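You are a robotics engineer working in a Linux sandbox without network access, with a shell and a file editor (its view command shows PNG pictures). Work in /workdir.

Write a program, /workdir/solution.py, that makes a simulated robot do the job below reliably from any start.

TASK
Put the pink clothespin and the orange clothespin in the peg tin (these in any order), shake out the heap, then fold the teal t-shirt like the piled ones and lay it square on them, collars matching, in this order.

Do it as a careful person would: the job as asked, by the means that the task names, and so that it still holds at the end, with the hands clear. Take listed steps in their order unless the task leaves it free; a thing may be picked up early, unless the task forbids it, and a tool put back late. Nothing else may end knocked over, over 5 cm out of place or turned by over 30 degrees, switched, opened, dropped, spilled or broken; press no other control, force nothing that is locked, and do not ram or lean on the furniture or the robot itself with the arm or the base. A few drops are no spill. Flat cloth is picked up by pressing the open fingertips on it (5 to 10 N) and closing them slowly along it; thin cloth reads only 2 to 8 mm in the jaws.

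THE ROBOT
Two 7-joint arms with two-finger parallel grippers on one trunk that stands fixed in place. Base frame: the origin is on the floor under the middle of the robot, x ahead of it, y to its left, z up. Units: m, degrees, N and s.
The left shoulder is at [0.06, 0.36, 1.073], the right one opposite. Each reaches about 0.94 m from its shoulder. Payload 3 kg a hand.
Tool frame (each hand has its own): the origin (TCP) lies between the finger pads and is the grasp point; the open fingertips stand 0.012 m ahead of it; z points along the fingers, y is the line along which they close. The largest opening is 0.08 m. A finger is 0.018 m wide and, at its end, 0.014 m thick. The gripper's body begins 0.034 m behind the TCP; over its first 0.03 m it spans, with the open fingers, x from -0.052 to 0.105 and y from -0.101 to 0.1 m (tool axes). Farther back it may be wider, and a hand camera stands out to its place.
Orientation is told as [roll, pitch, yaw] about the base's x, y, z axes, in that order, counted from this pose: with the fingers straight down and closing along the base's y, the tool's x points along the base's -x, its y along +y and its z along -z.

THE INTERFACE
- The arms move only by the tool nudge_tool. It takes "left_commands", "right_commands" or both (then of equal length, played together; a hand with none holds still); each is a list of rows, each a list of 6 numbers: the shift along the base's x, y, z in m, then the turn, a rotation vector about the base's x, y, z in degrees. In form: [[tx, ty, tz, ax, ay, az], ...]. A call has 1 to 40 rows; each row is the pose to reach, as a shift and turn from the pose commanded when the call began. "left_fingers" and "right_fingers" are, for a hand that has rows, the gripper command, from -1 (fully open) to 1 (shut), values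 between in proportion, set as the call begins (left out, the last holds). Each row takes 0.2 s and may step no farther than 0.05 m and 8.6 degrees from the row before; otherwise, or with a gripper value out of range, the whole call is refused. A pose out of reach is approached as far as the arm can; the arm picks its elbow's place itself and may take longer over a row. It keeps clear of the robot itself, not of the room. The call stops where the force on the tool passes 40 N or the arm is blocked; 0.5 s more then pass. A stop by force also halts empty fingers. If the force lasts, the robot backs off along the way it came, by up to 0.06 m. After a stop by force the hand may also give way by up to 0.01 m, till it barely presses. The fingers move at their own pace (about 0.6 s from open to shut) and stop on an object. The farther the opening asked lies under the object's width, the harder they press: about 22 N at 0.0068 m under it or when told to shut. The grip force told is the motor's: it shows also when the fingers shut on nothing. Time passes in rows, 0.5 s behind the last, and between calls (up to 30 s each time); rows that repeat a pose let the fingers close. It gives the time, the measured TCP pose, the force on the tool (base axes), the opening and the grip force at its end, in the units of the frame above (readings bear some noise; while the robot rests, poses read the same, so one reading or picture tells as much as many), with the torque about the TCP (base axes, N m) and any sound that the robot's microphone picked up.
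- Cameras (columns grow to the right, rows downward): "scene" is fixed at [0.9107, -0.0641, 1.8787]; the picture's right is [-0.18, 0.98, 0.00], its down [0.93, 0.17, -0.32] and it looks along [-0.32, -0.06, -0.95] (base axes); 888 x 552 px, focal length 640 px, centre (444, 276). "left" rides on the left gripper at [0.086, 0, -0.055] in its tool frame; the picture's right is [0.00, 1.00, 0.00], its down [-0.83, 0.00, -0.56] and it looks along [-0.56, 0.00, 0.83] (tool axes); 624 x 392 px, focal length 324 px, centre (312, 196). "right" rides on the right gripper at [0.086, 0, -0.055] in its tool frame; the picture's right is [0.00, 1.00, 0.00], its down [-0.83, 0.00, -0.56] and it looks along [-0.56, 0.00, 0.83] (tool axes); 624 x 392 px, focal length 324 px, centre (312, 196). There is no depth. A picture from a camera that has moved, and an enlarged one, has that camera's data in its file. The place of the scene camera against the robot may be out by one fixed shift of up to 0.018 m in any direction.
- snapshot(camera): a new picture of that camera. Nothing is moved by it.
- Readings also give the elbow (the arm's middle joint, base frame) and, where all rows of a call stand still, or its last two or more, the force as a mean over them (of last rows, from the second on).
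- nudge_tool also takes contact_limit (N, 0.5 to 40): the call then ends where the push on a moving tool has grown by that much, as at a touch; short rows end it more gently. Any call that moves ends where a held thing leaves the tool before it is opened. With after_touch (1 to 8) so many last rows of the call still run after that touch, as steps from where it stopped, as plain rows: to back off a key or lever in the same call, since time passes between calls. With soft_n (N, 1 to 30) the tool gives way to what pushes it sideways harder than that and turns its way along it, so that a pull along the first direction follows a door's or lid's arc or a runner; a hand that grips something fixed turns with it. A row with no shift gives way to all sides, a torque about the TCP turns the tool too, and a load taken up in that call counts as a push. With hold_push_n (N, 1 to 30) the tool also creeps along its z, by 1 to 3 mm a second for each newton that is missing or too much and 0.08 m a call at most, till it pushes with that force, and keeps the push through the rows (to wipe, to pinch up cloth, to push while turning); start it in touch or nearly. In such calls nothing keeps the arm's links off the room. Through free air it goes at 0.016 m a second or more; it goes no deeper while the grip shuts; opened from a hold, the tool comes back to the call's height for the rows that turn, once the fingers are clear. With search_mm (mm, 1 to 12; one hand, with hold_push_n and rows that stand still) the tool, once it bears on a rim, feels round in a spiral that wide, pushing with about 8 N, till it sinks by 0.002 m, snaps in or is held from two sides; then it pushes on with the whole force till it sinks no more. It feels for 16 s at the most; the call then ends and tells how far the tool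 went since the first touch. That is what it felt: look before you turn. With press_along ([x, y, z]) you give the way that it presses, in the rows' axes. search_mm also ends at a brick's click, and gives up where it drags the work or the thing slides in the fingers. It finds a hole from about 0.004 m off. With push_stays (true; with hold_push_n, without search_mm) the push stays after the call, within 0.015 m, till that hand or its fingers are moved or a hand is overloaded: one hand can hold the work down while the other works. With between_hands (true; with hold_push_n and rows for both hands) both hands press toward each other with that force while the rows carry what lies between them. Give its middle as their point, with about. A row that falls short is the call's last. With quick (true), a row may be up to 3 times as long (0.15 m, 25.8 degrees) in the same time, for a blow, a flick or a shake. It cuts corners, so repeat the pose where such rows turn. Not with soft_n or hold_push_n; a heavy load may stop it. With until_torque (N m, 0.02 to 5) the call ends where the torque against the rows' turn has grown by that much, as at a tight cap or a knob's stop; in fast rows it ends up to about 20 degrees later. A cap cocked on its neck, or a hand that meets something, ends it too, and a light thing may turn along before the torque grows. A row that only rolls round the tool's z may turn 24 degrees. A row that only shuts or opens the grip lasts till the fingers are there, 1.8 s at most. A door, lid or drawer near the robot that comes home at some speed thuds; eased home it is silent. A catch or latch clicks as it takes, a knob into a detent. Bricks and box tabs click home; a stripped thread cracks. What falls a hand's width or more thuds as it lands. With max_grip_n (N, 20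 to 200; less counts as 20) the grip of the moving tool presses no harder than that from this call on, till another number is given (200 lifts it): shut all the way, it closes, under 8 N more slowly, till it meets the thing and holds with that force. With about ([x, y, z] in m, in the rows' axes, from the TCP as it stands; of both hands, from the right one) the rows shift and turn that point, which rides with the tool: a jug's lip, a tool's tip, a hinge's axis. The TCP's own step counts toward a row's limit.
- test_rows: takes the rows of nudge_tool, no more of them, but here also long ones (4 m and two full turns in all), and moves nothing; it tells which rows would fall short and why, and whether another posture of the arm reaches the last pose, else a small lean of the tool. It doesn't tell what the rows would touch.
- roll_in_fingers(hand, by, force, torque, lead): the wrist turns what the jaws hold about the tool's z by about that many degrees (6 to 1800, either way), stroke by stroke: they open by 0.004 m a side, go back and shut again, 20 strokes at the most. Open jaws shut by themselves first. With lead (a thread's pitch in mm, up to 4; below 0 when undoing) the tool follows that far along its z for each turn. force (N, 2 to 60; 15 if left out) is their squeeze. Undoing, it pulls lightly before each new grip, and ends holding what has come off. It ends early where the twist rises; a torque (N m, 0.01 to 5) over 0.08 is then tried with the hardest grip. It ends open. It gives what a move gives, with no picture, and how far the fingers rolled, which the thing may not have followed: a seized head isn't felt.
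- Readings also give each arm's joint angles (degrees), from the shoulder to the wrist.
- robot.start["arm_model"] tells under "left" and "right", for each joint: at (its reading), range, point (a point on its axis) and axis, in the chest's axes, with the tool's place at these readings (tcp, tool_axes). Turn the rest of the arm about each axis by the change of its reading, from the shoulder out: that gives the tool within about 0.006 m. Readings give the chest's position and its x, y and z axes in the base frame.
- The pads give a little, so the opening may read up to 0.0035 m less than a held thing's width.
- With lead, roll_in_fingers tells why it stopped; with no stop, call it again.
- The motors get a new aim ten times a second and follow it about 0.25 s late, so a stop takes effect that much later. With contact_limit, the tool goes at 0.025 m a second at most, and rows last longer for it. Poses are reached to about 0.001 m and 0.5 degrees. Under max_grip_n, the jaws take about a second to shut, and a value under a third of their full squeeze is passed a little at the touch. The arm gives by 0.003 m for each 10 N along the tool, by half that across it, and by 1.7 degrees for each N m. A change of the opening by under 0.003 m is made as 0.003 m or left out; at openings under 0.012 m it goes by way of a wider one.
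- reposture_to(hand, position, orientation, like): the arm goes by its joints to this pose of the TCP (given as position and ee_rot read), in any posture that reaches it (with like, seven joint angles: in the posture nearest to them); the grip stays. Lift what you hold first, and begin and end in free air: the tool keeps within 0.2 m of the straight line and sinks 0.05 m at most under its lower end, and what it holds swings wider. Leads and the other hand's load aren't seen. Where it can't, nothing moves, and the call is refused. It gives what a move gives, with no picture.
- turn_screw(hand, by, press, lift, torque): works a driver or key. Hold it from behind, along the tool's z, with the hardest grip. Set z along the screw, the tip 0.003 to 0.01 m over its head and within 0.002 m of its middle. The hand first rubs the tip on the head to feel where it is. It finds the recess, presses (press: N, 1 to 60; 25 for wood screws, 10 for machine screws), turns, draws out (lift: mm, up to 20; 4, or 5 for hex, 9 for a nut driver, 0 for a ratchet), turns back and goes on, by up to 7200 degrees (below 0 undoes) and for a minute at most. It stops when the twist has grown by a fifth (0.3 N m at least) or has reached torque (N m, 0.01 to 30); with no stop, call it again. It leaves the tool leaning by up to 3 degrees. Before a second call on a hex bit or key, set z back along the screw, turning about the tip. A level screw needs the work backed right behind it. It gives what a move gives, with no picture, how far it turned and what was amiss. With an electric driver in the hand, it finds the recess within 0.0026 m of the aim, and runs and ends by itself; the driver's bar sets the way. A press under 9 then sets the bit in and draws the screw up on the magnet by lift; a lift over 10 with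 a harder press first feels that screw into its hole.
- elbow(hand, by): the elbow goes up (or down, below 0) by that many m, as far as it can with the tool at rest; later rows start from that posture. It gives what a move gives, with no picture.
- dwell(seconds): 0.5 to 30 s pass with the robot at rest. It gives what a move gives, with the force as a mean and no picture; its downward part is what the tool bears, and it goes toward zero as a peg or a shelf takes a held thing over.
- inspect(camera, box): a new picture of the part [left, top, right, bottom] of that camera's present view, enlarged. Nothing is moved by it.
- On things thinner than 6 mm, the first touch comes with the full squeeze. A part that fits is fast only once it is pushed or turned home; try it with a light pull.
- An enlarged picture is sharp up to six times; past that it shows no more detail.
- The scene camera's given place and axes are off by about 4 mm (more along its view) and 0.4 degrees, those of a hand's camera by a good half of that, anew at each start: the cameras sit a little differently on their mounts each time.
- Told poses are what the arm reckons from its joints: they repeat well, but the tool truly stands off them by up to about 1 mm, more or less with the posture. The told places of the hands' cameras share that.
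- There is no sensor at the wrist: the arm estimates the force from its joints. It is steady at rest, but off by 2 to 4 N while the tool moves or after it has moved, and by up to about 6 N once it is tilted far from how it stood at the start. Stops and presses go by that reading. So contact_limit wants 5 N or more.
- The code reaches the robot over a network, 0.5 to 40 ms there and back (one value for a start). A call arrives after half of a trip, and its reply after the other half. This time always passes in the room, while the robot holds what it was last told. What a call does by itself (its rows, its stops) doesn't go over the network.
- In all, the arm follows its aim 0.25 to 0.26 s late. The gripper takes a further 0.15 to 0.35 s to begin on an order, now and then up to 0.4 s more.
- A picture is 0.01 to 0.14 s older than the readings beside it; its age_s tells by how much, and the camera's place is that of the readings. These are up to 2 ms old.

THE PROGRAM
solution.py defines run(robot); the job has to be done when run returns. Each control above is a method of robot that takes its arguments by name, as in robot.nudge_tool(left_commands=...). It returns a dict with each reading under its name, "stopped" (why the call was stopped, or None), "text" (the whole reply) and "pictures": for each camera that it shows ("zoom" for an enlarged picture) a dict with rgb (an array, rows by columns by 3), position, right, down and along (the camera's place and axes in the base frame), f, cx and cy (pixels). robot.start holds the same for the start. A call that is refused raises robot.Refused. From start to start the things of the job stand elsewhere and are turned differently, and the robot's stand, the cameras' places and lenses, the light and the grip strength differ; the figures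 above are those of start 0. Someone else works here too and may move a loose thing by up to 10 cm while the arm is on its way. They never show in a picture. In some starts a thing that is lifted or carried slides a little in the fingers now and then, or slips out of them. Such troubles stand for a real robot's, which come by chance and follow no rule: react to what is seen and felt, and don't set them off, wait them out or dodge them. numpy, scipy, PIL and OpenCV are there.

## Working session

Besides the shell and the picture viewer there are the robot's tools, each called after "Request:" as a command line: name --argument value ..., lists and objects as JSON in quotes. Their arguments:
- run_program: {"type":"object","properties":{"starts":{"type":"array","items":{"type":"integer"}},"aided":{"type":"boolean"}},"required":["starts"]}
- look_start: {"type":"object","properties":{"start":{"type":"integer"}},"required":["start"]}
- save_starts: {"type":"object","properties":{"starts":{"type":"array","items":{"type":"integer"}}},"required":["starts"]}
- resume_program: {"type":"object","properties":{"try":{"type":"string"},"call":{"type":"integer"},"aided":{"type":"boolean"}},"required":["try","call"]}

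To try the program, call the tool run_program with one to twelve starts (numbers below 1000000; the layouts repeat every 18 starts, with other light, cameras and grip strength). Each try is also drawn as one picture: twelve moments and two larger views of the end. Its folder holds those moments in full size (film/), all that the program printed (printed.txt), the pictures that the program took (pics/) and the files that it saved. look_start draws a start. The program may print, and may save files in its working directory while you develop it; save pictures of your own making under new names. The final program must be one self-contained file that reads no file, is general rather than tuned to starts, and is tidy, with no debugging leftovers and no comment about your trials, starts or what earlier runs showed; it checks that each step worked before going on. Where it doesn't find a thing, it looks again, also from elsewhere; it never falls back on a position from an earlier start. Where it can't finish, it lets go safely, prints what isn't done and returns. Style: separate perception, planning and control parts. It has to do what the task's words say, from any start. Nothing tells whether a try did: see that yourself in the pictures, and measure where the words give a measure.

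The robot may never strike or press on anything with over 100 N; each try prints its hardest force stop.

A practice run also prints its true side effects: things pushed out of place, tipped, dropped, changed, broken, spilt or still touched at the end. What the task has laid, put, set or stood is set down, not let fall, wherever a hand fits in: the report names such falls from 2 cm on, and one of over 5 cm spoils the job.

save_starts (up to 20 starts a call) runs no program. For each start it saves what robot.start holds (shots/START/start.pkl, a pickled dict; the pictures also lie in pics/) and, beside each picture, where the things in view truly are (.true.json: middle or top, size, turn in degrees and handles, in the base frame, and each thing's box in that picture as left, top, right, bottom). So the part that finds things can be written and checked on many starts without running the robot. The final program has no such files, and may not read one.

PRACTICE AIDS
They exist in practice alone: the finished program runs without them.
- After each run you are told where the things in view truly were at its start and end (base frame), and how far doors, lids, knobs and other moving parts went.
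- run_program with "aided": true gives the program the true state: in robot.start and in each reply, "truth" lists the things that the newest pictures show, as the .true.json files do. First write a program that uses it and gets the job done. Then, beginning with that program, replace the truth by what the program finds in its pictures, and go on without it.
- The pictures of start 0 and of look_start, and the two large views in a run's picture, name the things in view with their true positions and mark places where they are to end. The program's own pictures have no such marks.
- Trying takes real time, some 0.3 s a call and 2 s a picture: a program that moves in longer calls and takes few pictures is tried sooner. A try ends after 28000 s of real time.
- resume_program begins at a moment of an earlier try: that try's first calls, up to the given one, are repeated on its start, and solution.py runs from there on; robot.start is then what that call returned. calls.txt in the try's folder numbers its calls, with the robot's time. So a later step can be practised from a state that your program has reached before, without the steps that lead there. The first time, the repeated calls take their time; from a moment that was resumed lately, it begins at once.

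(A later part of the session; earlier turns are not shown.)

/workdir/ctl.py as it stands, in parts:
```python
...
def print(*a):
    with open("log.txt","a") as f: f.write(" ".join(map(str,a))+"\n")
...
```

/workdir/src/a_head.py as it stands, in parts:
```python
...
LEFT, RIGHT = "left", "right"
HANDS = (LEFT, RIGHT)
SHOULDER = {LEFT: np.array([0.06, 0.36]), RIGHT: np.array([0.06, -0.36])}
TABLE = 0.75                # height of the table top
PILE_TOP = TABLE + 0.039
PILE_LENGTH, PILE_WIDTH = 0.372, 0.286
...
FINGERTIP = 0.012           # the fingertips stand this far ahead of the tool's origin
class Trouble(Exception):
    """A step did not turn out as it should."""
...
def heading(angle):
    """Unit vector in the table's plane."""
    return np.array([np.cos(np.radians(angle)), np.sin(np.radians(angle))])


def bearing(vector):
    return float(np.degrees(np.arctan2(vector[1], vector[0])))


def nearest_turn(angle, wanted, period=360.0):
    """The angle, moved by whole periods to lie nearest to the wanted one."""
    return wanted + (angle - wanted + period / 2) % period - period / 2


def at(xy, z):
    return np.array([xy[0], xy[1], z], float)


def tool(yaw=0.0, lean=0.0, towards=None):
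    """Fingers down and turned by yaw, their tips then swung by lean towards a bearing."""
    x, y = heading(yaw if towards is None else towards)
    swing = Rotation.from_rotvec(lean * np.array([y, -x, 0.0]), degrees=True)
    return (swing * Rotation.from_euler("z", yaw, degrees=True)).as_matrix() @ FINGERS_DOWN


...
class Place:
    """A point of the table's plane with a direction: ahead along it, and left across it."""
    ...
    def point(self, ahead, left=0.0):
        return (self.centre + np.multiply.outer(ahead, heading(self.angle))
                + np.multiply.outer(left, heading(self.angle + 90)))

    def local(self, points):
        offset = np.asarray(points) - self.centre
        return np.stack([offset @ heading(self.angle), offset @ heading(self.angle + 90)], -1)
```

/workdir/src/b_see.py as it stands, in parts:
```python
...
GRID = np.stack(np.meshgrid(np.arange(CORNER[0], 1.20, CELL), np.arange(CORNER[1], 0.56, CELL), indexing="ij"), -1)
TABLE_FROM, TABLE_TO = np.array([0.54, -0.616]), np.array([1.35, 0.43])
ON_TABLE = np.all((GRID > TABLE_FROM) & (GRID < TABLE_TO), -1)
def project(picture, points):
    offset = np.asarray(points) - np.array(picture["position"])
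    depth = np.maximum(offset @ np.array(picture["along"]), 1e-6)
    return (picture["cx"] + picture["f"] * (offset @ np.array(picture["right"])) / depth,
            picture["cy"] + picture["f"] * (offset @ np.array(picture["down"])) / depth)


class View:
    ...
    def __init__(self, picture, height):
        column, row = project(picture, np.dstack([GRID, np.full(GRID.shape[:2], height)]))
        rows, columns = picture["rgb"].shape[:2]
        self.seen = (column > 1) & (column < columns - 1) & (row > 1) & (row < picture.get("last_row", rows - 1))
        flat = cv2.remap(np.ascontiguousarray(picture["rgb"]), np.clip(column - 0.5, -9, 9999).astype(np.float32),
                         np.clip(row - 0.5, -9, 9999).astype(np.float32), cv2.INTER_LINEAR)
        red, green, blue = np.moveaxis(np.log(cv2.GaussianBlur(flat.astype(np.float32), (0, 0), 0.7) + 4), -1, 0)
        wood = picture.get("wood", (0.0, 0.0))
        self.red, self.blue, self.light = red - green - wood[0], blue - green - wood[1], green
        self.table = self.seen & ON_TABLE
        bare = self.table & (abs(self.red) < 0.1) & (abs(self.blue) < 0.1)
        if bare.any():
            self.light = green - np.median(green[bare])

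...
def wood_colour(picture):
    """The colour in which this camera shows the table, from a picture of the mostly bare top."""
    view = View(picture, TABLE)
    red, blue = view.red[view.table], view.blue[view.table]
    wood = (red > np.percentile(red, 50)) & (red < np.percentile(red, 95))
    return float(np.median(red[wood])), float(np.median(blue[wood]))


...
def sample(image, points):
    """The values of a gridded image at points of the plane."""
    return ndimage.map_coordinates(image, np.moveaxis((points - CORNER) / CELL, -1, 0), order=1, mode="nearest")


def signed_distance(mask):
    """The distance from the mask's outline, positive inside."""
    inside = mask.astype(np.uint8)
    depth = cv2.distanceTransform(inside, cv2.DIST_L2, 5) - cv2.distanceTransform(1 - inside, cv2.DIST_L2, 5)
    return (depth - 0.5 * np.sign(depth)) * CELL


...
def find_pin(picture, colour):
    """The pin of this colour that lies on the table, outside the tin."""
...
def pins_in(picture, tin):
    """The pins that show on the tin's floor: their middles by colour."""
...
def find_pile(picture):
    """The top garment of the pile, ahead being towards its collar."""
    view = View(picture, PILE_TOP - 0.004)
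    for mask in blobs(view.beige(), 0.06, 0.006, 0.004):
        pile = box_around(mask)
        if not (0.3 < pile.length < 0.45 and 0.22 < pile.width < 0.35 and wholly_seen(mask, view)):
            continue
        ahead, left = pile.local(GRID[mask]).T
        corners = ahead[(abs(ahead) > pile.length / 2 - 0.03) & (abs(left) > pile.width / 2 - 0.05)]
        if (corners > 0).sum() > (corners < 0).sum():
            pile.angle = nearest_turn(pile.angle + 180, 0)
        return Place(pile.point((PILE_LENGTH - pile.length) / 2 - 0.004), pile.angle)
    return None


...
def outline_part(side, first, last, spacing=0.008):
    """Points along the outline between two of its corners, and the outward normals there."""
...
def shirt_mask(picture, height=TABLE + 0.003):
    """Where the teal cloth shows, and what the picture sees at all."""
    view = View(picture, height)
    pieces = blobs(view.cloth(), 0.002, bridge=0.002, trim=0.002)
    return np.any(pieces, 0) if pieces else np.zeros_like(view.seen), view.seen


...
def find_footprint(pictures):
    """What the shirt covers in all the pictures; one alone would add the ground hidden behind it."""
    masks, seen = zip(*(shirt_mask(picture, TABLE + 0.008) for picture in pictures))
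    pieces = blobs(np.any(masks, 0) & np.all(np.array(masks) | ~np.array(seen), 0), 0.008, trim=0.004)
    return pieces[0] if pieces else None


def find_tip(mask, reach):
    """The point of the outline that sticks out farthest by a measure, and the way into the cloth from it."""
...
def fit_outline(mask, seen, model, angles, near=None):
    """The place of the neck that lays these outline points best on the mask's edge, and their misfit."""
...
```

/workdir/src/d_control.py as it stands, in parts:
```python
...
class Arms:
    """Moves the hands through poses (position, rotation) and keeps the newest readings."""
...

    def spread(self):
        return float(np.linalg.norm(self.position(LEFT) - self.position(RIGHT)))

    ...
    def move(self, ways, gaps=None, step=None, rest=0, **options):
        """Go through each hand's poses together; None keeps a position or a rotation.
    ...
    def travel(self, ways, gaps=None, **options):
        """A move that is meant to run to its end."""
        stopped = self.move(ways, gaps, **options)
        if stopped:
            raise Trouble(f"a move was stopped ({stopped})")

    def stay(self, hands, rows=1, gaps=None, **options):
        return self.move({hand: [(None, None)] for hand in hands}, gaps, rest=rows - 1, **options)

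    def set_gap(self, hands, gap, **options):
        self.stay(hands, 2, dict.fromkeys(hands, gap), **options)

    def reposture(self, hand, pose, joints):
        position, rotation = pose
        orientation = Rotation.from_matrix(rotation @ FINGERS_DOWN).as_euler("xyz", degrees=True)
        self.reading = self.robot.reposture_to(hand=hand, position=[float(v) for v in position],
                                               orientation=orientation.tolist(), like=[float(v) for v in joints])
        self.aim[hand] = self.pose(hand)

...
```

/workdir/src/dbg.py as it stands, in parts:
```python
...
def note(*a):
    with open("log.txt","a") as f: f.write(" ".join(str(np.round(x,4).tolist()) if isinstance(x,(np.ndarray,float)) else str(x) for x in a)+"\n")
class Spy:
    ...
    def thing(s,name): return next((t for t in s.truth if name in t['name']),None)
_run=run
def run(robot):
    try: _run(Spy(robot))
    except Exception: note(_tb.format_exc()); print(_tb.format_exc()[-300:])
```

```bash
cd /workdir && cat > src/c_plan.py <<'E'


# ---------------------------------------------------------------------------------------------
# Planning
# ---------------------------------------------------------------------------------------------

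SHOULDER_HEIGHT, WRIST_REACH = 1.073, 0.695
TURNED_PILE = Place(np.array([0.665, -0.445]), -45.0)   # where both hands reach along the pile's side
NEAR_POSTURE, FAR_POSTURE = [35, 20, 0, 115, -15, 35, 45], [-3, 55, 30, 65, -35, 45, -150]


def reaches(hand, position, rotation, spare=0.005):
    """Whether the wrist of this pose lies within the stretch of the arm."""
    along = rotation[:, 2]
    flange = position - 0.207 * along - at(SHOULDER[hand], SHOULDER_HEIGHT)
    aside = flange - along * (flange @ along)
    return np.linalg.norm(flange - 0.088 * aside / np.linalg.norm(aside)) <= WRIST_REACH - spare


def radius(hand, point):
    return float(np.linalg.norm(np.asarray(point)[:2] - SHOULDER[hand]))


def leaning(hand, position, yaw, lean):
    """A pose whose fingers lean away from the shoulder."""
    return np.asarray(position, float), tool(yaw, lean, bearing(np.asarray(position)[:2] - SHOULDER[hand]))


def reaching(hand, position, yaw, least=0):
    """A pose that leans no more than it takes to reach the position."""
    poses = [leaning(hand, position, yaw, lean) for lean in range(least, 76, 2)]
    return next((pose for pose in poses if reaches(hand, *pose, spare=0.008)), poses[-1])


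def swinging(hand, position, yaw):
    """A pose that leaves the elbow bent, so that the arm can pass through it fast."""
    lean = 50 + 100 * (radius(hand, position) - 0.7) + 100 * max(position[2] - 1.45, -0.35)
    return leaning(hand, position, yaw, float(np.clip(lean, 15, 85)))


def pinching(hand, spot, yaw, least=0):
    """The rotation that sets both fingertips level on a spot."""
    outwards = np.sign(heading(yaw) @ (spot[:2] - SHOULDER[hand]))
    for lean in range(least, 41, 3):
        rotation = tool(yaw, outwards * lean)
        if reaches(hand, spot - FINGERTIP * rotation[:, 2], rotation):
            return rotation
    raise Trouble("the cloth lies out of reach")


def ground(point, pile, margin=0.025):
    """The height of what lies under a point: the table, or the pile."""
    on_pile = np.all(abs(pile.local(point[:2])) < np.array([PILE_LENGTH, PILE_WIDTH]) / 2 + margin)
    return PILE_TOP if on_pile else TABLE


def relay_spot(heap, tin):
    """A free spot of the table that both hands reach."""
    room = np.minimum(-signed_distance(heap), np.linalg.norm(GRID - tin.centre, axis=-1) - 0.08)
    reached = np.all([np.linalg.norm(GRID - SHOULDER[hand], axis=-1) < 0.76 for hand in HANDS], 0)
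    room[~reached | (GRID[..., 0] < TABLE_FROM[0] + 0.055) | (GRID[..., 1] < -0.16)] = -1
    return GRID[np.unravel_index(room.argmax(), room.shape)]


def tin_berth(tin, taken):
    """Where to lay a pin across the tin, away from those that lie in it."""
    berths = [tin.point(side * 0.021) for side in (1, -1)]
    berth = max(berths, key=lambda spot: min((np.linalg.norm(spot - other) for other in taken), default=0))
    return Place(berth, nearest_turn(tin.angle + 90, 0, 180))


def pile_clasp(pile, clearance):
    """Poses that set the fingertips against the pile's long sides."""
    height, side = TABLE + 0.021, PILE_WIDTH / 2 + 0.013 + clearance
    slant = 25 * heading(pile.angle - 90) + 15 * heading(pile.angle)
    return {LEFT: (at(pile.point(-0.150, side), height), tool(pile.angle - 90, np.linalg.norm(slant), bearing(slant))),
            RIGHT: (at(pile.point(-0.125, -side), height), tool(pile.angle + 90, 25))}


def pile_slide(start, goal, held):
    """The ways of the hands that slide the pile from one place to another."""
    pivot, ways = (-0.15, 0.16), {hand: [] for hand in held}
    for share in np.linspace(0, 1, 13)[1:]:
        pile = Place(np.zeros(2), start.angle + share * (goal.angle - start.angle))
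        pile.centre = (1 - share) * start.point(*pivot) + share * goal.point(*pivot) - pile.point(*pivot)
        turn = Rotation.from_euler("z", pile.angle - start.angle, degrees=True).as_matrix()
        for hand, (position, rotation) in held.items():
            ways[hand].append((at(pile.point(*start.local(position[:2])), position[2]), turn @ rotation))
    return ways


def both(stages):
    """Stages, each with a pose for both hands, as the ways of the hands."""
    return {hand: [stage[hand] for stage in stages] for hand in HANDS}


def side_hold(x, z, left, right, rise=0.0):
    """Both hands abreast, with a side of the shirt stretched between them."""
    return {LEFT: swinging(LEFT, (x, left, z), -90), RIGHT: swinging(RIGHT, (x, right, z + rise), 90)}


FLING = [(0.53, 1.36), (0.67, 1.36), (0.80, 1.36), (0.84, 1.33), (0.82, 1.20), (0.78, 1.07), (0.74, 0.95)]


def line_hold(line, z, span, yaws, rise=0.0):
    """The left hand at the start of a line and the right one a span ahead, their yaws counted from it."""
    return {LEFT: reaching(LEFT, at(line.centre, z), line.angle + yaws[LEFT], 18),
            RIGHT: reaching(RIGHT, at(line.point(span), z + rise), line.angle + yaws[RIGHT], 12)}


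# Laying the hanging shirt to and fro: (way across the pile from the held line, height over the pile).
TO_AND_FRO = [(-0.005, 0.47), (0.153, 0.312), (0.275, 0.292), (0.258, 0.272), (0.025, 0.05), (0.0, 0.03)]


E
cat > src/e_job.py <<'E'
# ---------------------------------------------------------------------------------------------
# The job
# ---------------------------------------------------------------------------------------------

PINS = ("pink", "orange")


class Job:
    def __init__(self, robot):
        self.arms = Arms(robot)
        self.wood = {}
        self.pile = None

    # Looking

    def look(self, camera):
        picture = dict(self.arms.picture(camera))
        if camera in HANDS:
            position, rotation = self.arms.pose(camera)
            picture["last_row"] = project(picture, position + rotation @ [0.009, 0, FINGERTIP])[1]
        if camera not in self.wood:
            self.wood[camera] = wood_colour(picture)
        picture["wood"] = self.wood[camera]
        return picture

    def look_from(self, **poses):
        self.arms.travel({hand: [pose] for hand, pose in poses.items()}, quick=True, rest=1)
        return [self.look(hand) for hand in poses]

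    def survey(self):
        return self.look_from(left=((0.52, 0.16, 1.25), tool(0, -10)), right=((0.52, -0.36, 1.25), tool(0, -10)))

    def search(self, what, find, hand, poses):
        """Look from one pose after the other till the thing is found."""
        for pose in poses:
            picture, = self.look_from(**{hand: pose})
            found = find(picture)
            if found is not None:
                return found, picture
        raise Trouble(f"{what} was not found")

    def locate_tin(self):
        poses = [((0.55, 0.26, 1.02), tool()), ((0.52, 0.34, 1.12), tool(0, -5)), ((0.56, 0.2, 1.25), tool(0, -10))]
        return self.search("the tin", find_tin, LEFT, poses)

    def locate_pile(self):
        poses = [((0.54, -0.42, 1.27), tool(0, -10)), ((0.50, -0.36, 1.35), tool(0, -12)),
                 ((0.62, -0.44, 1.35), tool(0, -15))]
        self.pile, _ = self.search("the pile", find_pile, RIGHT, poses)
        return self.pile

    def locate_pin(self, colour):
        sights = [(RIGHT, ((0.62, -0.55, 1.0), tool())), (RIGHT, ((0.72, -0.50, 1.05), tool())),
                  (RIGHT, ((0.52, -0.40, 1.15), tool(0, -5))), (LEFT, ((0.52, 0.1, 1.1), tool(0, -5))),
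                  (LEFT, ((0.68, 0.25, 1.1), tool()))]
        for hand, pose in sights:
            pin = find_pin(self.look_from(**{hand: pose})[0], colour)
            if pin is not None:
                return pin
        raise Trouble(f"the {colour} pin was not found")

    # The pins

    def put_pins_in_tin(self):
        heap = find_footprint(self.survey())
        tin, picture = self.locate_tin()
        for _ in range(8):
            inside = pins_in(picture, tin)
            missing = [colour for colour in PINS if colour not in inside]
            if not missing:
                return
            try:
                pin = find_pin(picture, missing[0]) or self.locate_pin(missing[0])
                if radius(LEFT, pin.centre) > 0.78:
                    self.pass_pin_over(missing[0], pin, relay_spot(heap, tin))
                else:
                    self.pick_pin(LEFT, missing[0], pin)
                    self.lay_pin_in_tin(inside.values())
            except Trouble as trouble:
                print(f"Trying again: {trouble}")
                self.rise()
            tin, picture = self.locate_tin()
        raise Trouble("the pins are not both in the tin")

    def pick_pin(self, hand, colour, pin):
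        arms = self.arms

        def grip():
            return reaching(hand, at(pin.centre, TABLE + 0.015), nearest_turn(pin.angle, 0, 180))[1]

        for _ in range(3):
            arms.travel({hand: [(at(pin.centre, TABLE + 0.12), grip())]}, {hand: 0.032}, rest=1)
            expected, pin = pin, find_pin(self.look(hand), colour)
            if pin is None:
                raise Trouble(f"the {colour} pin is no longer where it was")
            if np.linalg.norm(pin.centre - expected.centre) < 0.02:
                break
        arms.travel({hand: [(at(pin.centre, TABLE + 0.06), grip())]})
        arms.move({hand: [(at(pin.centre, TABLE + 0.015), None)]}, contact_limit=8)
        if arms.position(hand)[2] > TABLE + 0.025:
            raise Trouble("the fingers came down on something")
        arms.set_gap([hand], 0, max_grip_n=20)
        if not 0.006 < arms.gap(hand) < 0.028:
            arms.set_gap([hand], 0.032)
            raise Trouble(f"the {colour} pin was missed")
        arms.travel({hand: [(at(pin.centre, TABLE + 0.12), None)]})

    def lay_pin(self, hand, place, height, gap):
        arms = self.arms
        arms.travel({hand: [(at(place.centre, TABLE + 0.12), tool(place.angle)),
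                            (at(place.centre, height + 0.04), None)]})
        arms.move({hand: [(at(place.centre, height), None)]}, contact_limit=6)
        arms.set_gap([hand], gap)
        arms.travel({hand: [(at(place.centre, TABLE + 0.14), None)]})

    def pass_pin_over(self, colour, pin, spot):
        """The right hand lays the pin where the left one reaches it."""
        arms = self.arms
        self.pick_pin(RIGHT, colour, pin)
        arms.travel({RIGHT: [(at(arms.position(RIGHT), 0.97), None), (at(spot, 0.97), tool())],
                     LEFT: [((0.45, 0.55, 1.1), tool()), (None, None)]})
        self.lay_pin(RIGHT, Place(spot, 0.0), TABLE + 0.014, 0.032)
        arms.travel({RIGHT: [(at(spot, 1.0), None), ((0.55, -0.45, 1.05), tool())]}, quick=True)

    def lay_pin_in_tin(self, taken):
        tin, _ = self.locate_tin()
        self.lay_pin(LEFT, tin_berth(tin, taken), TABLE + 0.018, 0.026)

    def rise(self):
        self.arms.move({hand: [(at(self.arms.position(hand), max(self.arms.position(hand)[2], 0.95)), None)]
                        for hand in HANDS})

    # The pile

    def slide_pile(self, goal):
        """Clasp the pile between both hands and slide it over the table."""
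        arms, pile = self.arms, self.pile
        wide, near = pile_clasp(pile, 0.03), pile_clasp(pile, 0.004)
        above = {hand: (position + [0, 0, 0.15], rotation) for hand, (position, rotation) in wide.items()}
        arms.travel(both([above, wide, near]), {LEFT: 0.004, RIGHT: 0.05})
        arms.stay(HANDS, 5, hold_push_n=8, between_hands=True)
        stopped = arms.move(pile_slide(pile, goal, arms.aim), hold_push_n=8, between_hands=True)
        away = 0.03 * at(arms.position(LEFT) - arms.position(RIGHT), 0) / arms.spread()
        arms.travel({hand: [(arms.position(hand) + sign * away + [0, 0, lift], None) for lift in (0, 0.16)]
                     for hand, sign in zip(HANDS, (1, -1))})

    # The shirt

    def pinch(self, hand, point, yaw, gap, lean=0, least=0.001):
        """Press the open fingertips on the cloth and close them along it."""
        arms, spot = self.arms, at(point, ground(point, self.pile))
        rotation = pinching(hand, spot, yaw, lean)
        start = spot - 0.032 * rotation[:, 2]
        arms.travel({hand: [(start + [0, 0, 0.07], rotation), (start, rotation)]}, {hand: gap}, max_grip_n=200)
        for attempt in range(3):
            for _ in range(3):
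                arms.stay([hand], 7, hold_push_n=8)
                if arms.push(hand) > 4:
                    break
            arms.stay([hand], 1, {hand: 0}, hold_push_n=8)
            if arms.gap(hand) >= least:
                return
            arms.travel({hand: [(start, rotation)]}, {hand: min(gap + 0.012 * (attempt + 1), 0.08)}, rest=2)
        raise Trouble("the cloth did not come into the fingers")

    def let_go(self, hands, gap=0.04, lift=0.1):
        self.arms.set_gap(hands, gap)
        self.arms.travel({hand: [(self.arms.position(hand) + [0, 0, lift], None)] for hand in hands})

    def stretch(self, most):
        """Draw the hands apart till the cloth between them is taut."""
        arms = self.arms
        apart = (arms.aim[LEFT][0] - arms.aim[RIGHT][0]) / arms.spread() * (most - arms.spread()) / 2
        arms.move({LEFT: [(arms.aim[LEFT][0] + apart, None)], RIGHT: [(arms.aim[RIGHT][0] - apart, None)]},
                  contact_limit=5)
        note('STRETCH', arms.spread())
        return arms.spread()

    def take_lobe(self):
        """Lift the heap by the part that sticks out farthest, and shake it loose."""
        arms = self.arms
        heap = find_footprint(self.look_from(left=((0.52, 0.16, 1.25), tool(0, -10)),
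                                             right=((0.52, -0.2, 1.25), tool(0, -10))))
        middle = GRID[heap].mean(0)
        lobe = find_tip(heap, lambda points: np.linalg.norm(points - middle, axis=1))
        yaw = nearest_turn(bearing(lobe.centre - middle) - 62, -90)
        note('LOBE', lobe.centre, lobe.angle, yaw)
        arms.travel({RIGHT: [((0.5, -0.35, 1.1), tool(60))], LEFT: [(at(lobe.centre, 1.0), tool(yaw / 2, 0))]}, quick=True)
        self.pinch(LEFT, lobe.point(0.018), yaw, 0.045)
        top = leaning(LEFT, (0.66, -0.03, 1.6), -30, 88)
        arms.travel({LEFT: [(at(arms.position(LEFT), 0.95), tool(yaw + (-30 - yaw) / 3, 0)),
                            leaning(LEFT, (0.68, -0.01, 1.2), -30, 45), top]})
        arms.travel({LEFT: [(top[0] + [0, 0, dz], None) for dz in (-0.04, 0.03, -0.04, 0.03, 0, 0)]}, quick=True)

    def take_tail(self):
        """Trail the lowest corner on the table and take it with the right hand."""
        arms = self.arms
        arms.travel({LEFT: [((0.66, -0.03, 1.53), None), leaning(LEFT, (0.62, 0.19, 1.40), -15, 70)]})
        mask, seen = shirt_mask(self.look(RIGHT))
        tail = find_tip(mask & ON_TABLE, lambda points: -points[:, 1])
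        note('TAIL', tail.centre, tail.angle)
        self.pinch(RIGHT, tail.point(0.02), 90, 0.055)

    def lay_diagonal(self):
        arms = self.arms
        left, right = tool(-90, 35, 0), tool(90, 35, 0)
        arms.travel({LEFT: [((0.6, 0.25, 1.45), None), ((0.56, 0.30, 1.36), left)],
                     RIGHT: [((0.6, -0.12, 1.05), None), ((0.56, -0.35, 1.36), right)]})
        span = min(self.stretch(0.83) - 0.02, 0.72)
        y = span - 0.385
        arms.travel({LEFT: [(place, left) for place in ((0.56, y, 1.36), (0.60, y, 1.22), (0.84, y - 0.02, 1.02), (0.86, y - 0.13, 0.88))],
                     RIGHT: [(place, right) for place in ((0.56, -0.385, 1.36), (0.60, -0.385, 1.22), (0.84, -0.385, 1.02), (0.84, -0.385, 0.95))]})
        arms.set_gap([LEFT], 0.05)
        arms.travel({LEFT: [((0.8, 0.2, 1.05), None)]})

    def take_shoulder(self):
        picture, = self.look_from(left=((0.55, 0.05, 1.1), tool()))
        model = np.vstack([outline_part(-1, 0, 2), outline_part(1, 0, 6)])
        neck, misfit = fit_outline(*shirt_mask(picture), model, np.arange(70, 190, 6.0))
        note('NECK', neck.centre, neck.angle, misfit)
        if misfit > 0.0045:
            raise Trouble("the shoulder does not show")
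        self.pinch(LEFT, neck.point(-0.10, 0.222), neck.angle - 180, 0.04)

    def shake_out(self):
        """Hold the shirt up by one side and fling it out over the table."""
        arms, left = self.arms, 0.095
        arms.travel(both([{LEFT: ((0.63, 0.0, 1.0), None), RIGHT: ((0.75, -0.42, 1.05), None)},
                          side_hold(0.6, 1.36, left - 0.04, left - 0.53)]))
        right = left - self.stretch(0.64) + 0.004
        arms.travel(both([side_hold(0.6, 1.36, left, right), side_hold(0.40, 1.36, left, right)]), rest=4)
        arms.travel(both([side_hold(x, z, left, right) for x, z in FLING]), quick=True)
        self.look('scene')
        x = 0.48 if V['half'] == 3 else 0.565
        arms.travel(both([side_hold(x + 0.02, 0.80, left, right, 0.035), side_hold(x, 0.775, left, right, 0.04)]))
        self.look('scene')

    def fold_in_half(self):
        arms = self.arms
        self.let_go(HANDS, 0.035)
        picture, _ = self.look_from(left=((0.50, -0.02, 1.27), tool()), right=((0.46, -0.42, 1.27), tool()))
        mask, seen = shirt_mask(picture)
        near, far = true_cross_line(self)
        cross = Place(near, bearing(far - near))
        ahead = np.arange(-0.05, 0.6, 0.002)
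        covered = ahead[sample(mask.astype(np.float32), cross.point(ahead)) > 0.5]
        note('CROSS', near, far, covered.min(), covered.max())
        far = covered.max() - 0.015
        near = far - 0.333 if V['half'] == 3 else covered.min() + 0.015
        near = max(near, (0.557 - cross.centre[0]) / heading(cross.angle)[0])
        left_u = 0.12 if V['half'] == 3 else 0.213
        arms.reposture(LEFT, ((0.5, 0.1, 0.95), tool(-15, 18)), NEAR_POSTURE)
        arms.reposture(RIGHT, (at((0.87, cross.point(far)[1]), 0.89), tool(175, -20)), FAR_POSTURE)
        arms.travel({LEFT: [(at(cross.point(near - 0.03, 0.1), 0.86), None)]})
        self.pinch(LEFT, cross.point(near), cross.angle - 10, 0.035, 18)
        excess = max(cross.point(far)[0] - 0.895, 0)
        if V['half'] == 2:
            arms.travel({LEFT: [(at(cross.point(near), 0.775), None), (at(cross.point(near - excess), 0.775), None)]})
            self.look('scene')
        far -= excess
        self.pinch(RIGHT, cross.point(far), 177, 0.035, 15)
        self.look('scene')
        start, end = arms.position(LEFT)[:2], arms.position(RIGHT)[:2]
        span, yaws = float(np.linalg.norm(end - start)), {LEFT: 0, RIGHT: 180}

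        def hold(x, y, z, angle, rise=0.0):
            return line_hold(Place(Place(np.array([x, y]), angle).point(-span / 2), angle), z, span, yaws, rise)

        x, y = (start + end) / 2
        middle = -0.035 + left_u - 0.115 - span / 2
        arms.travel(both([hold(x, y, 0.92, -8), hold(0.70, -0.14, 1.19, -35), hold(0.74, middle, 1.19, -75)]))
        span = self.stretch(span + 0.04) - 0.012
        arms.travel(both([hold(0.92, middle, 1.16, -90)]), rest=2)
        self.look('scene')
        x = 0.485 if V['half'] == 3 else 0.585
        arms.travel(both([hold(0.90, middle, 1.09, -90), hold(0.62, middle, 0.83, -90, 0.015),
                          hold(x, middle, 0.775, -90, 0.04)]), step=0.035)
        self.look('scene')
        if V['half'] != 3:
            self.let_go([LEFT], 0.035)
            picture, = self.look_from(left=((0.53, -0.02, 1.12), tool()))
            mask, seen = shirt_mask(picture)
            xs = np.arange(0.5, 0.8, 0.002)
            edge = xs[sample(mask.astype(np.float32), np.c_[xs, np.full_like(xs, -0.035)]) > 0.5].min()
            note('FOLDEDGE', edge)
            self.pinch(LEFT, np.array([edge + 0.008, -0.035]), -90, 0.045)
            left, right = arms.position(LEFT), arms.aim[RIGHT][0]
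            arms.travel({LEFT: [(at(left, 0.772), None), ((0.485, left[1], 0.778), None)],
                         RIGHT: [(None, None), (right + [0.485 - left[0], 0, 0], None)]})

    def take_collar_end(self):
        arms = self.arms
        self.let_go([RIGHT], 0.04)
        arms.travel({RIGHT: [((0.66, -0.28, 1.02), tool(90)), ((0.79, -0.19, 1.0), tool(90))]}, rest=1)
        picture = self.look(RIGHT)
        neck = true_neck(self)
        v, u, yaw, gap = {'S': (-0.035, 0.115, 90, 0.06), 'T': (-0.032, 0.135, 180, 0.06), 'I': (-0.045, 0.125, 90, 0.045)}[V['end']]
        self.pinch(RIGHT, neck.point(v, u), yaw, gap)
        note('ENDGAP', arms.gap(RIGHT))
        return yaw

    def lay_on_pile(self, yaw):
        arms, pile = self.arms, self.pile
        start, end = arms.position(LEFT)[:2], arms.position(RIGHT)[:2]
        span = float(np.linalg.norm(end - start)) - 0.005
        yaws = {LEFT: 0 if V['half'] == 3 else -90, RIGHT: yaw}
        angle = bearing(end - start)
        arms.travel(both([line_hold(Place(start, angle), 0.92, span, yaws),
                          line_hold(Place(np.array([0.55, -0.14]), -25), 1.29, span, yaws),
                          line_hold(Place(pile.point(-0.172, 0.115), pile.angle), 1.29, span, yaws)]), rest=2)
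        self.look('scene')
        stages = [line_hold(Place(pile.point(-0.172, 0.11 - across), pile.angle), PILE_TOP + height, span, yaws)
                  for across, height in TO_AND_FRO]
        arms.travel(both(stages[:3]), step=0.035)
        self.look('scene')
        arms.travel(both(stages[3:]), step=0.035)
        self.let_go(HANDS, 0.045, 0.14)
        arms.travel({LEFT: [((0.5, 0.1, 1.1), tool(-60))], RIGHT: [((0.65, -0.45, 1.15), tool(20))]}, quick=True)
        self.look_from(right=((0.54, -0.42, 1.27), tool(0, -10)))
        self.look('scene')


def run(robot):
    job = Job(robot)
    job.put_pins_in_tin()
    home = job.locate_pile()
    job.slide_pile(TURNED_PILE)
    job.locate_pile()
    note('PILE', home.centre, home.angle, job.pile.centre, job.pile.angle)
    job.take_lobe()
    job.take_tail()
    job.lay_diagonal()
    job.take_shoulder()
    job.shake_out()
    job.fold_in_half()
    job.lay_on_pile(job.take_collar_end())
    job.slide_pile(home)
    job.survey()
E
python - <<'E'
s=open('/workdir/src/d_control.py').read()
s=s.replace('''    def spread(self):''','''    def push(self, hand):
        """The force with which the fingertips bear on something."""
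        return abs(float(np.array(self.reading[hand + "_wrist_force"]) @ self.pose(hand)[1][:, 2]))

    def spread(self):''')
open('/workdir/src/d_control.py','w').write(s)
s=open('/workdir/src/dbg.py').read()
s=s.replace('''_run=run
def run(robot):
    try: _run(Spy(robot))''','''def _shirt(job):
    t=job.arms.robot.thing('teal')
    if t is None: job.look('scene'); t=job.arms.robot.thing('teal')
    return np.array(t['own_corners'])[:,:2],np.array(t['neck'])[:2]
def true_cross_line(job):
    K,n=_shirt(job); H=K[:2][np.argsort(K[:2,0])]; S=K[2:][np.argsort(K[2:,0])]
    return S+0.456*(H-S)
def true_neck(job):
    K,n=_shirt(job); return Place(n,0.0)
V={}
_run=run
def run(robot):
    spy=Spy(robot); V.update(variant(spy.layout)); note('VARIANT',V); print(V)
    try: _run(spy)''')
open('/workdir/src/dbg.py','w').write(s)
E
cat > src/var.py <<'E'
def variant(n):
    k=[0,1,2,3,4,5,7,8,9,13,14,17].index(n)
    return dict(half=1+k%3,end='STIS'[k//3])
E
cat > b.sh <<'E'
cd /workdir; cat src/a_head.py src/b_see.py src/c_plan.py src/d_control.py src/e_job.py src/var.py src/dbg.py > solution.py; python -m pyflakes solution.py 2>/dev/null | head
E
grep -n "press" -A2 runs/016_start7/log.txt | head -30; tail -5 src/b_see.py | cat -A | cut -c1-80 | tail -3; grep -B1 -A2 "travel\|shift_pile" runs/017_start0/log.txt | grep -A2 "shift_pile" | head -40
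```

```text
27:[89.2s rt88] press stop=None
28-     l [0.5846, -0.1593, 0.7671] [-0.1, -18.1, -14.9] F [-1.5, -0.8, 5.1] gap 0.035 q [49.8, 52.9, -5.5, 90.0, -13.2, 22.4, 43.7]
29-     r [0.8708, -0.1475, 0.7673] [0.1, 15.4, 175.0] F [-2.0, -0.2, 7.1] gap 0.0348 q [6.3, 79.9, 22.4, 40.0, -34.1, 49.9, -147.6]
--
36:[97.9s rt168] press stop=None
37-     l [0.5856, -0.16, 0.7668] [-0.4, -18.1, -15.1] F [-1.5, -0.8, 8.2] gap 0.0495 q [49.5, 53.0, -5.2, 89.7, -13.1, 22.3, 43.2]
38-     r [0.8716, -0.1474, 0.7674] [0.3, 15.5, 175.0] F [-1.4, -0.8, 7.9] gap 0.0037 q [6.6, 80.4, 22.3, 39.1, -34.0, 50.3, -147.8]
--
69:[119.8s rt535] press stop=None
70-     l [0.4696, -0.0296, 0.7911] [14.9, -13.8, -92.2] F [-0.7, -0.8, 0.8] gap 0.0035 q [41.2, 30.5, -0.2, 134.0, -14.4, -4.8, -34.8]
71-     r [0.7428, -0.0396, 0.7689] [0.4, -0.4, 89.9] F [1.0, 0.3, 7.0] gap 0.0592 q [6.8, 65.5, 28.1, 66.6, -30.9, 55.2, -51.6]
                                   diff_step=0.001) for guess in sorted(guesses)
    best = min(fits, key=lambda fit: fit.cost)$
    return Place(best.x[:2], nearest_turn(200 * best.x[2], 0)), float(np.minimum
#69 [90.0s rt139] shift_pile:175 run:229 stop=None
     l [0.6059, -0.2289, 0.7727] [-0.1, -19.8, -19.8] F [2.2, 0.6, 1.2] gap 0.0038 q [44.6, 63.3, 4.7, 68.7, -24.4, 32.3, 45.1]
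     r [0.6484, -0.5713, 0.772] [0.1, -14.9, 93.1] F [0.0, 1.0, 0.6] gap 0.0499 q [-12.3, 43.0, -10.8, 101.6, 29.6, 46.2, -136.4]
#70 [90.7s rt140] shift_pile:177 run:229 stop=None
     l [0.6069, -0.2431, 0.7737] [0.0, -19.8, -19.8] F [2.4, 1.7, 1.2] gap 0.0038 q [45.4, 66.0, 5.0, 63.5, -23.7, 35.0, 44.6]
     r [0.6483, -0.5576, 0.7726] [0.0, -14.7, 93.0] F [0.0, 0.3, 1.1] gap 0.0499 q [-11.3, 42.1, -10.4, 103.2, 29.8, 45.1, -135.5]
#71 [92.2s rt144] shift_pile:178 run:229 stop=None
     l [0.6079, -0.2476, 0.7728] [0.0, -19.8, -19.8] F [-0.6, 8.8, 2.1] gap 0.0029 q [45.7, 67.1, 5.1, 61.4, -23.5, 36.0, 44.4]
     r [0.6468, -0.5533, 0.7736] [0.0, -14.6, 92.6] F [2.7, -4.6, -0.7] gap 0.0502 q [-10.9, 41.6, -10.4, 104.0, 29.9, 44.5, -134.9]
#72 [95.1s rt150] shift_pile:189 run:229 stop=None
     l [0.6709, -0.2348, 0.7746] [0.1, -20.0, -67.9] F [4.4, 5.1, 1.9] gap 0.0032 q [33.3, 83.0, 26.4, 35.8, -20.9, 46.2, -22.7]
     r [0.4728, -0.453, 0.7742] [-0.6, -14.9, 44.4] F [-0.4, -5.4, 1.3] gap 0.0506 q [-9.6, 20.5, 2.4, 146.3, 71.6, 11.0, -122.1]
#73 [97.2s rt155] shift_pile:191 run:229 stop=None
     l [0.6881, -0.2105, 0.9006] [-0.1, -20.1, -68.2] F [0.9, -0.1, 1.6] gap 0.0038 q [26.4, 65.1, 28.3, 51.9, -19.4, 49.6, -22.5]
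     r [0.4536, -0.4786, 0.9004] [0.3, -14.8, 45.6] F [2.3, 0.9, 0.9] gap 0.0499 q [-8.5, -5.9, -9.5, 156.6, 29.5, 25.8, -90.0]
--
#77 [103.2s rt162] shift_pile:175 run:232 stop=None
     l [0.6765, -0.2216, 0.7721] [-0.1, -20.1, -63.0] F [-0.9, 1.1, -1.2] gap 0.0038 q [31.4, 78.8, 24.0, 44.2, -20.5, 41.5, -16.9]
     r [0.4748, -0.4981, 0.7713] [0.2, -14.8, 50.7] F [1.7, 0.2, -0.2] gap 0.0499 q [-29.0, 22.0, 12.6, 145.4, 50.0, 12.0, -117.2]
#78 [103.9s rt164] shift_pile:177 run:232 stop=None
     l [0.6679, -0.2325, 0.7729] [-0.1, -20.1, -63.0] F [4.1, 4.6, 2.5] gap 0.0038 q [32.7, 79.1, 23.7, 43.4, -20.5, 41.7, -15.9]
     r [0.4846, -0.4873, 0.7715] [0.2, -14.8, 50.7] F [0.6, -0.6, -1.5] gap 0.0499 q [-27.2, 22.4, 12.6, 144.6, 49.3, 11.7, -114.8]
#79 [105.4s rt167] shift_pile:178 run:232 stop=None
     l [0.6654, -0.2354, 0.7728] [-0.1, -20.1, -62.9] F [5.9, 8.2, 2.6] gap 0.0029 q [33.1, 79.4, 23.6, 42.8, -20.5, 42.0, -15.6]
     r [0.4864, -0.4843, 0.7714] [0.2, -14.7, 50.9] F [-1.6, -2.9, 0.8] gap 0.0499 q [-26.8, 22.5, 12.5, 144.6, 49.0, 11.6, -114.3]
#80 [108.5s rt172] shift_pile:189 run:232 stop=None
     l [0.6065, -0.252, 0.7752] [-0.2, -20.4, -19.9] F [6.0, 8.0, 7.6] gap 0.0022 q [47.3, 67.1, 3.0, 61.2, -21.1, 35.2, 43.6]
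     r [0.6488, -0.5527, 0.7737] [0.2, -14.6, 93.1] F [-1.1, -6.4, 2.1] gap 0.0499 q [-24.4, 41.2, 4.1, 104.3, 15.8, 41.9, -126.8]
#81 [109.8s rt174] shift_pile:191 run:232 stop=None
     l [0.6037, -0.2244, 0.8996] [0.1, -19.6, -20.1] F [0.9, 1.0, 0.6] gap 0.0038 q [44.7, 48.4, 4.8, 76.2, -19.8, 39.5, 40.8]
     r [0.6489, -0.5743, 0.8999] [0.3, -15.1, 93.6] F [0.0, 0.8, 0.0] gap 0.0499 q [-26.8, 28.8, 4.1, 103.4, 13.8, 55.7, -125.3]
```

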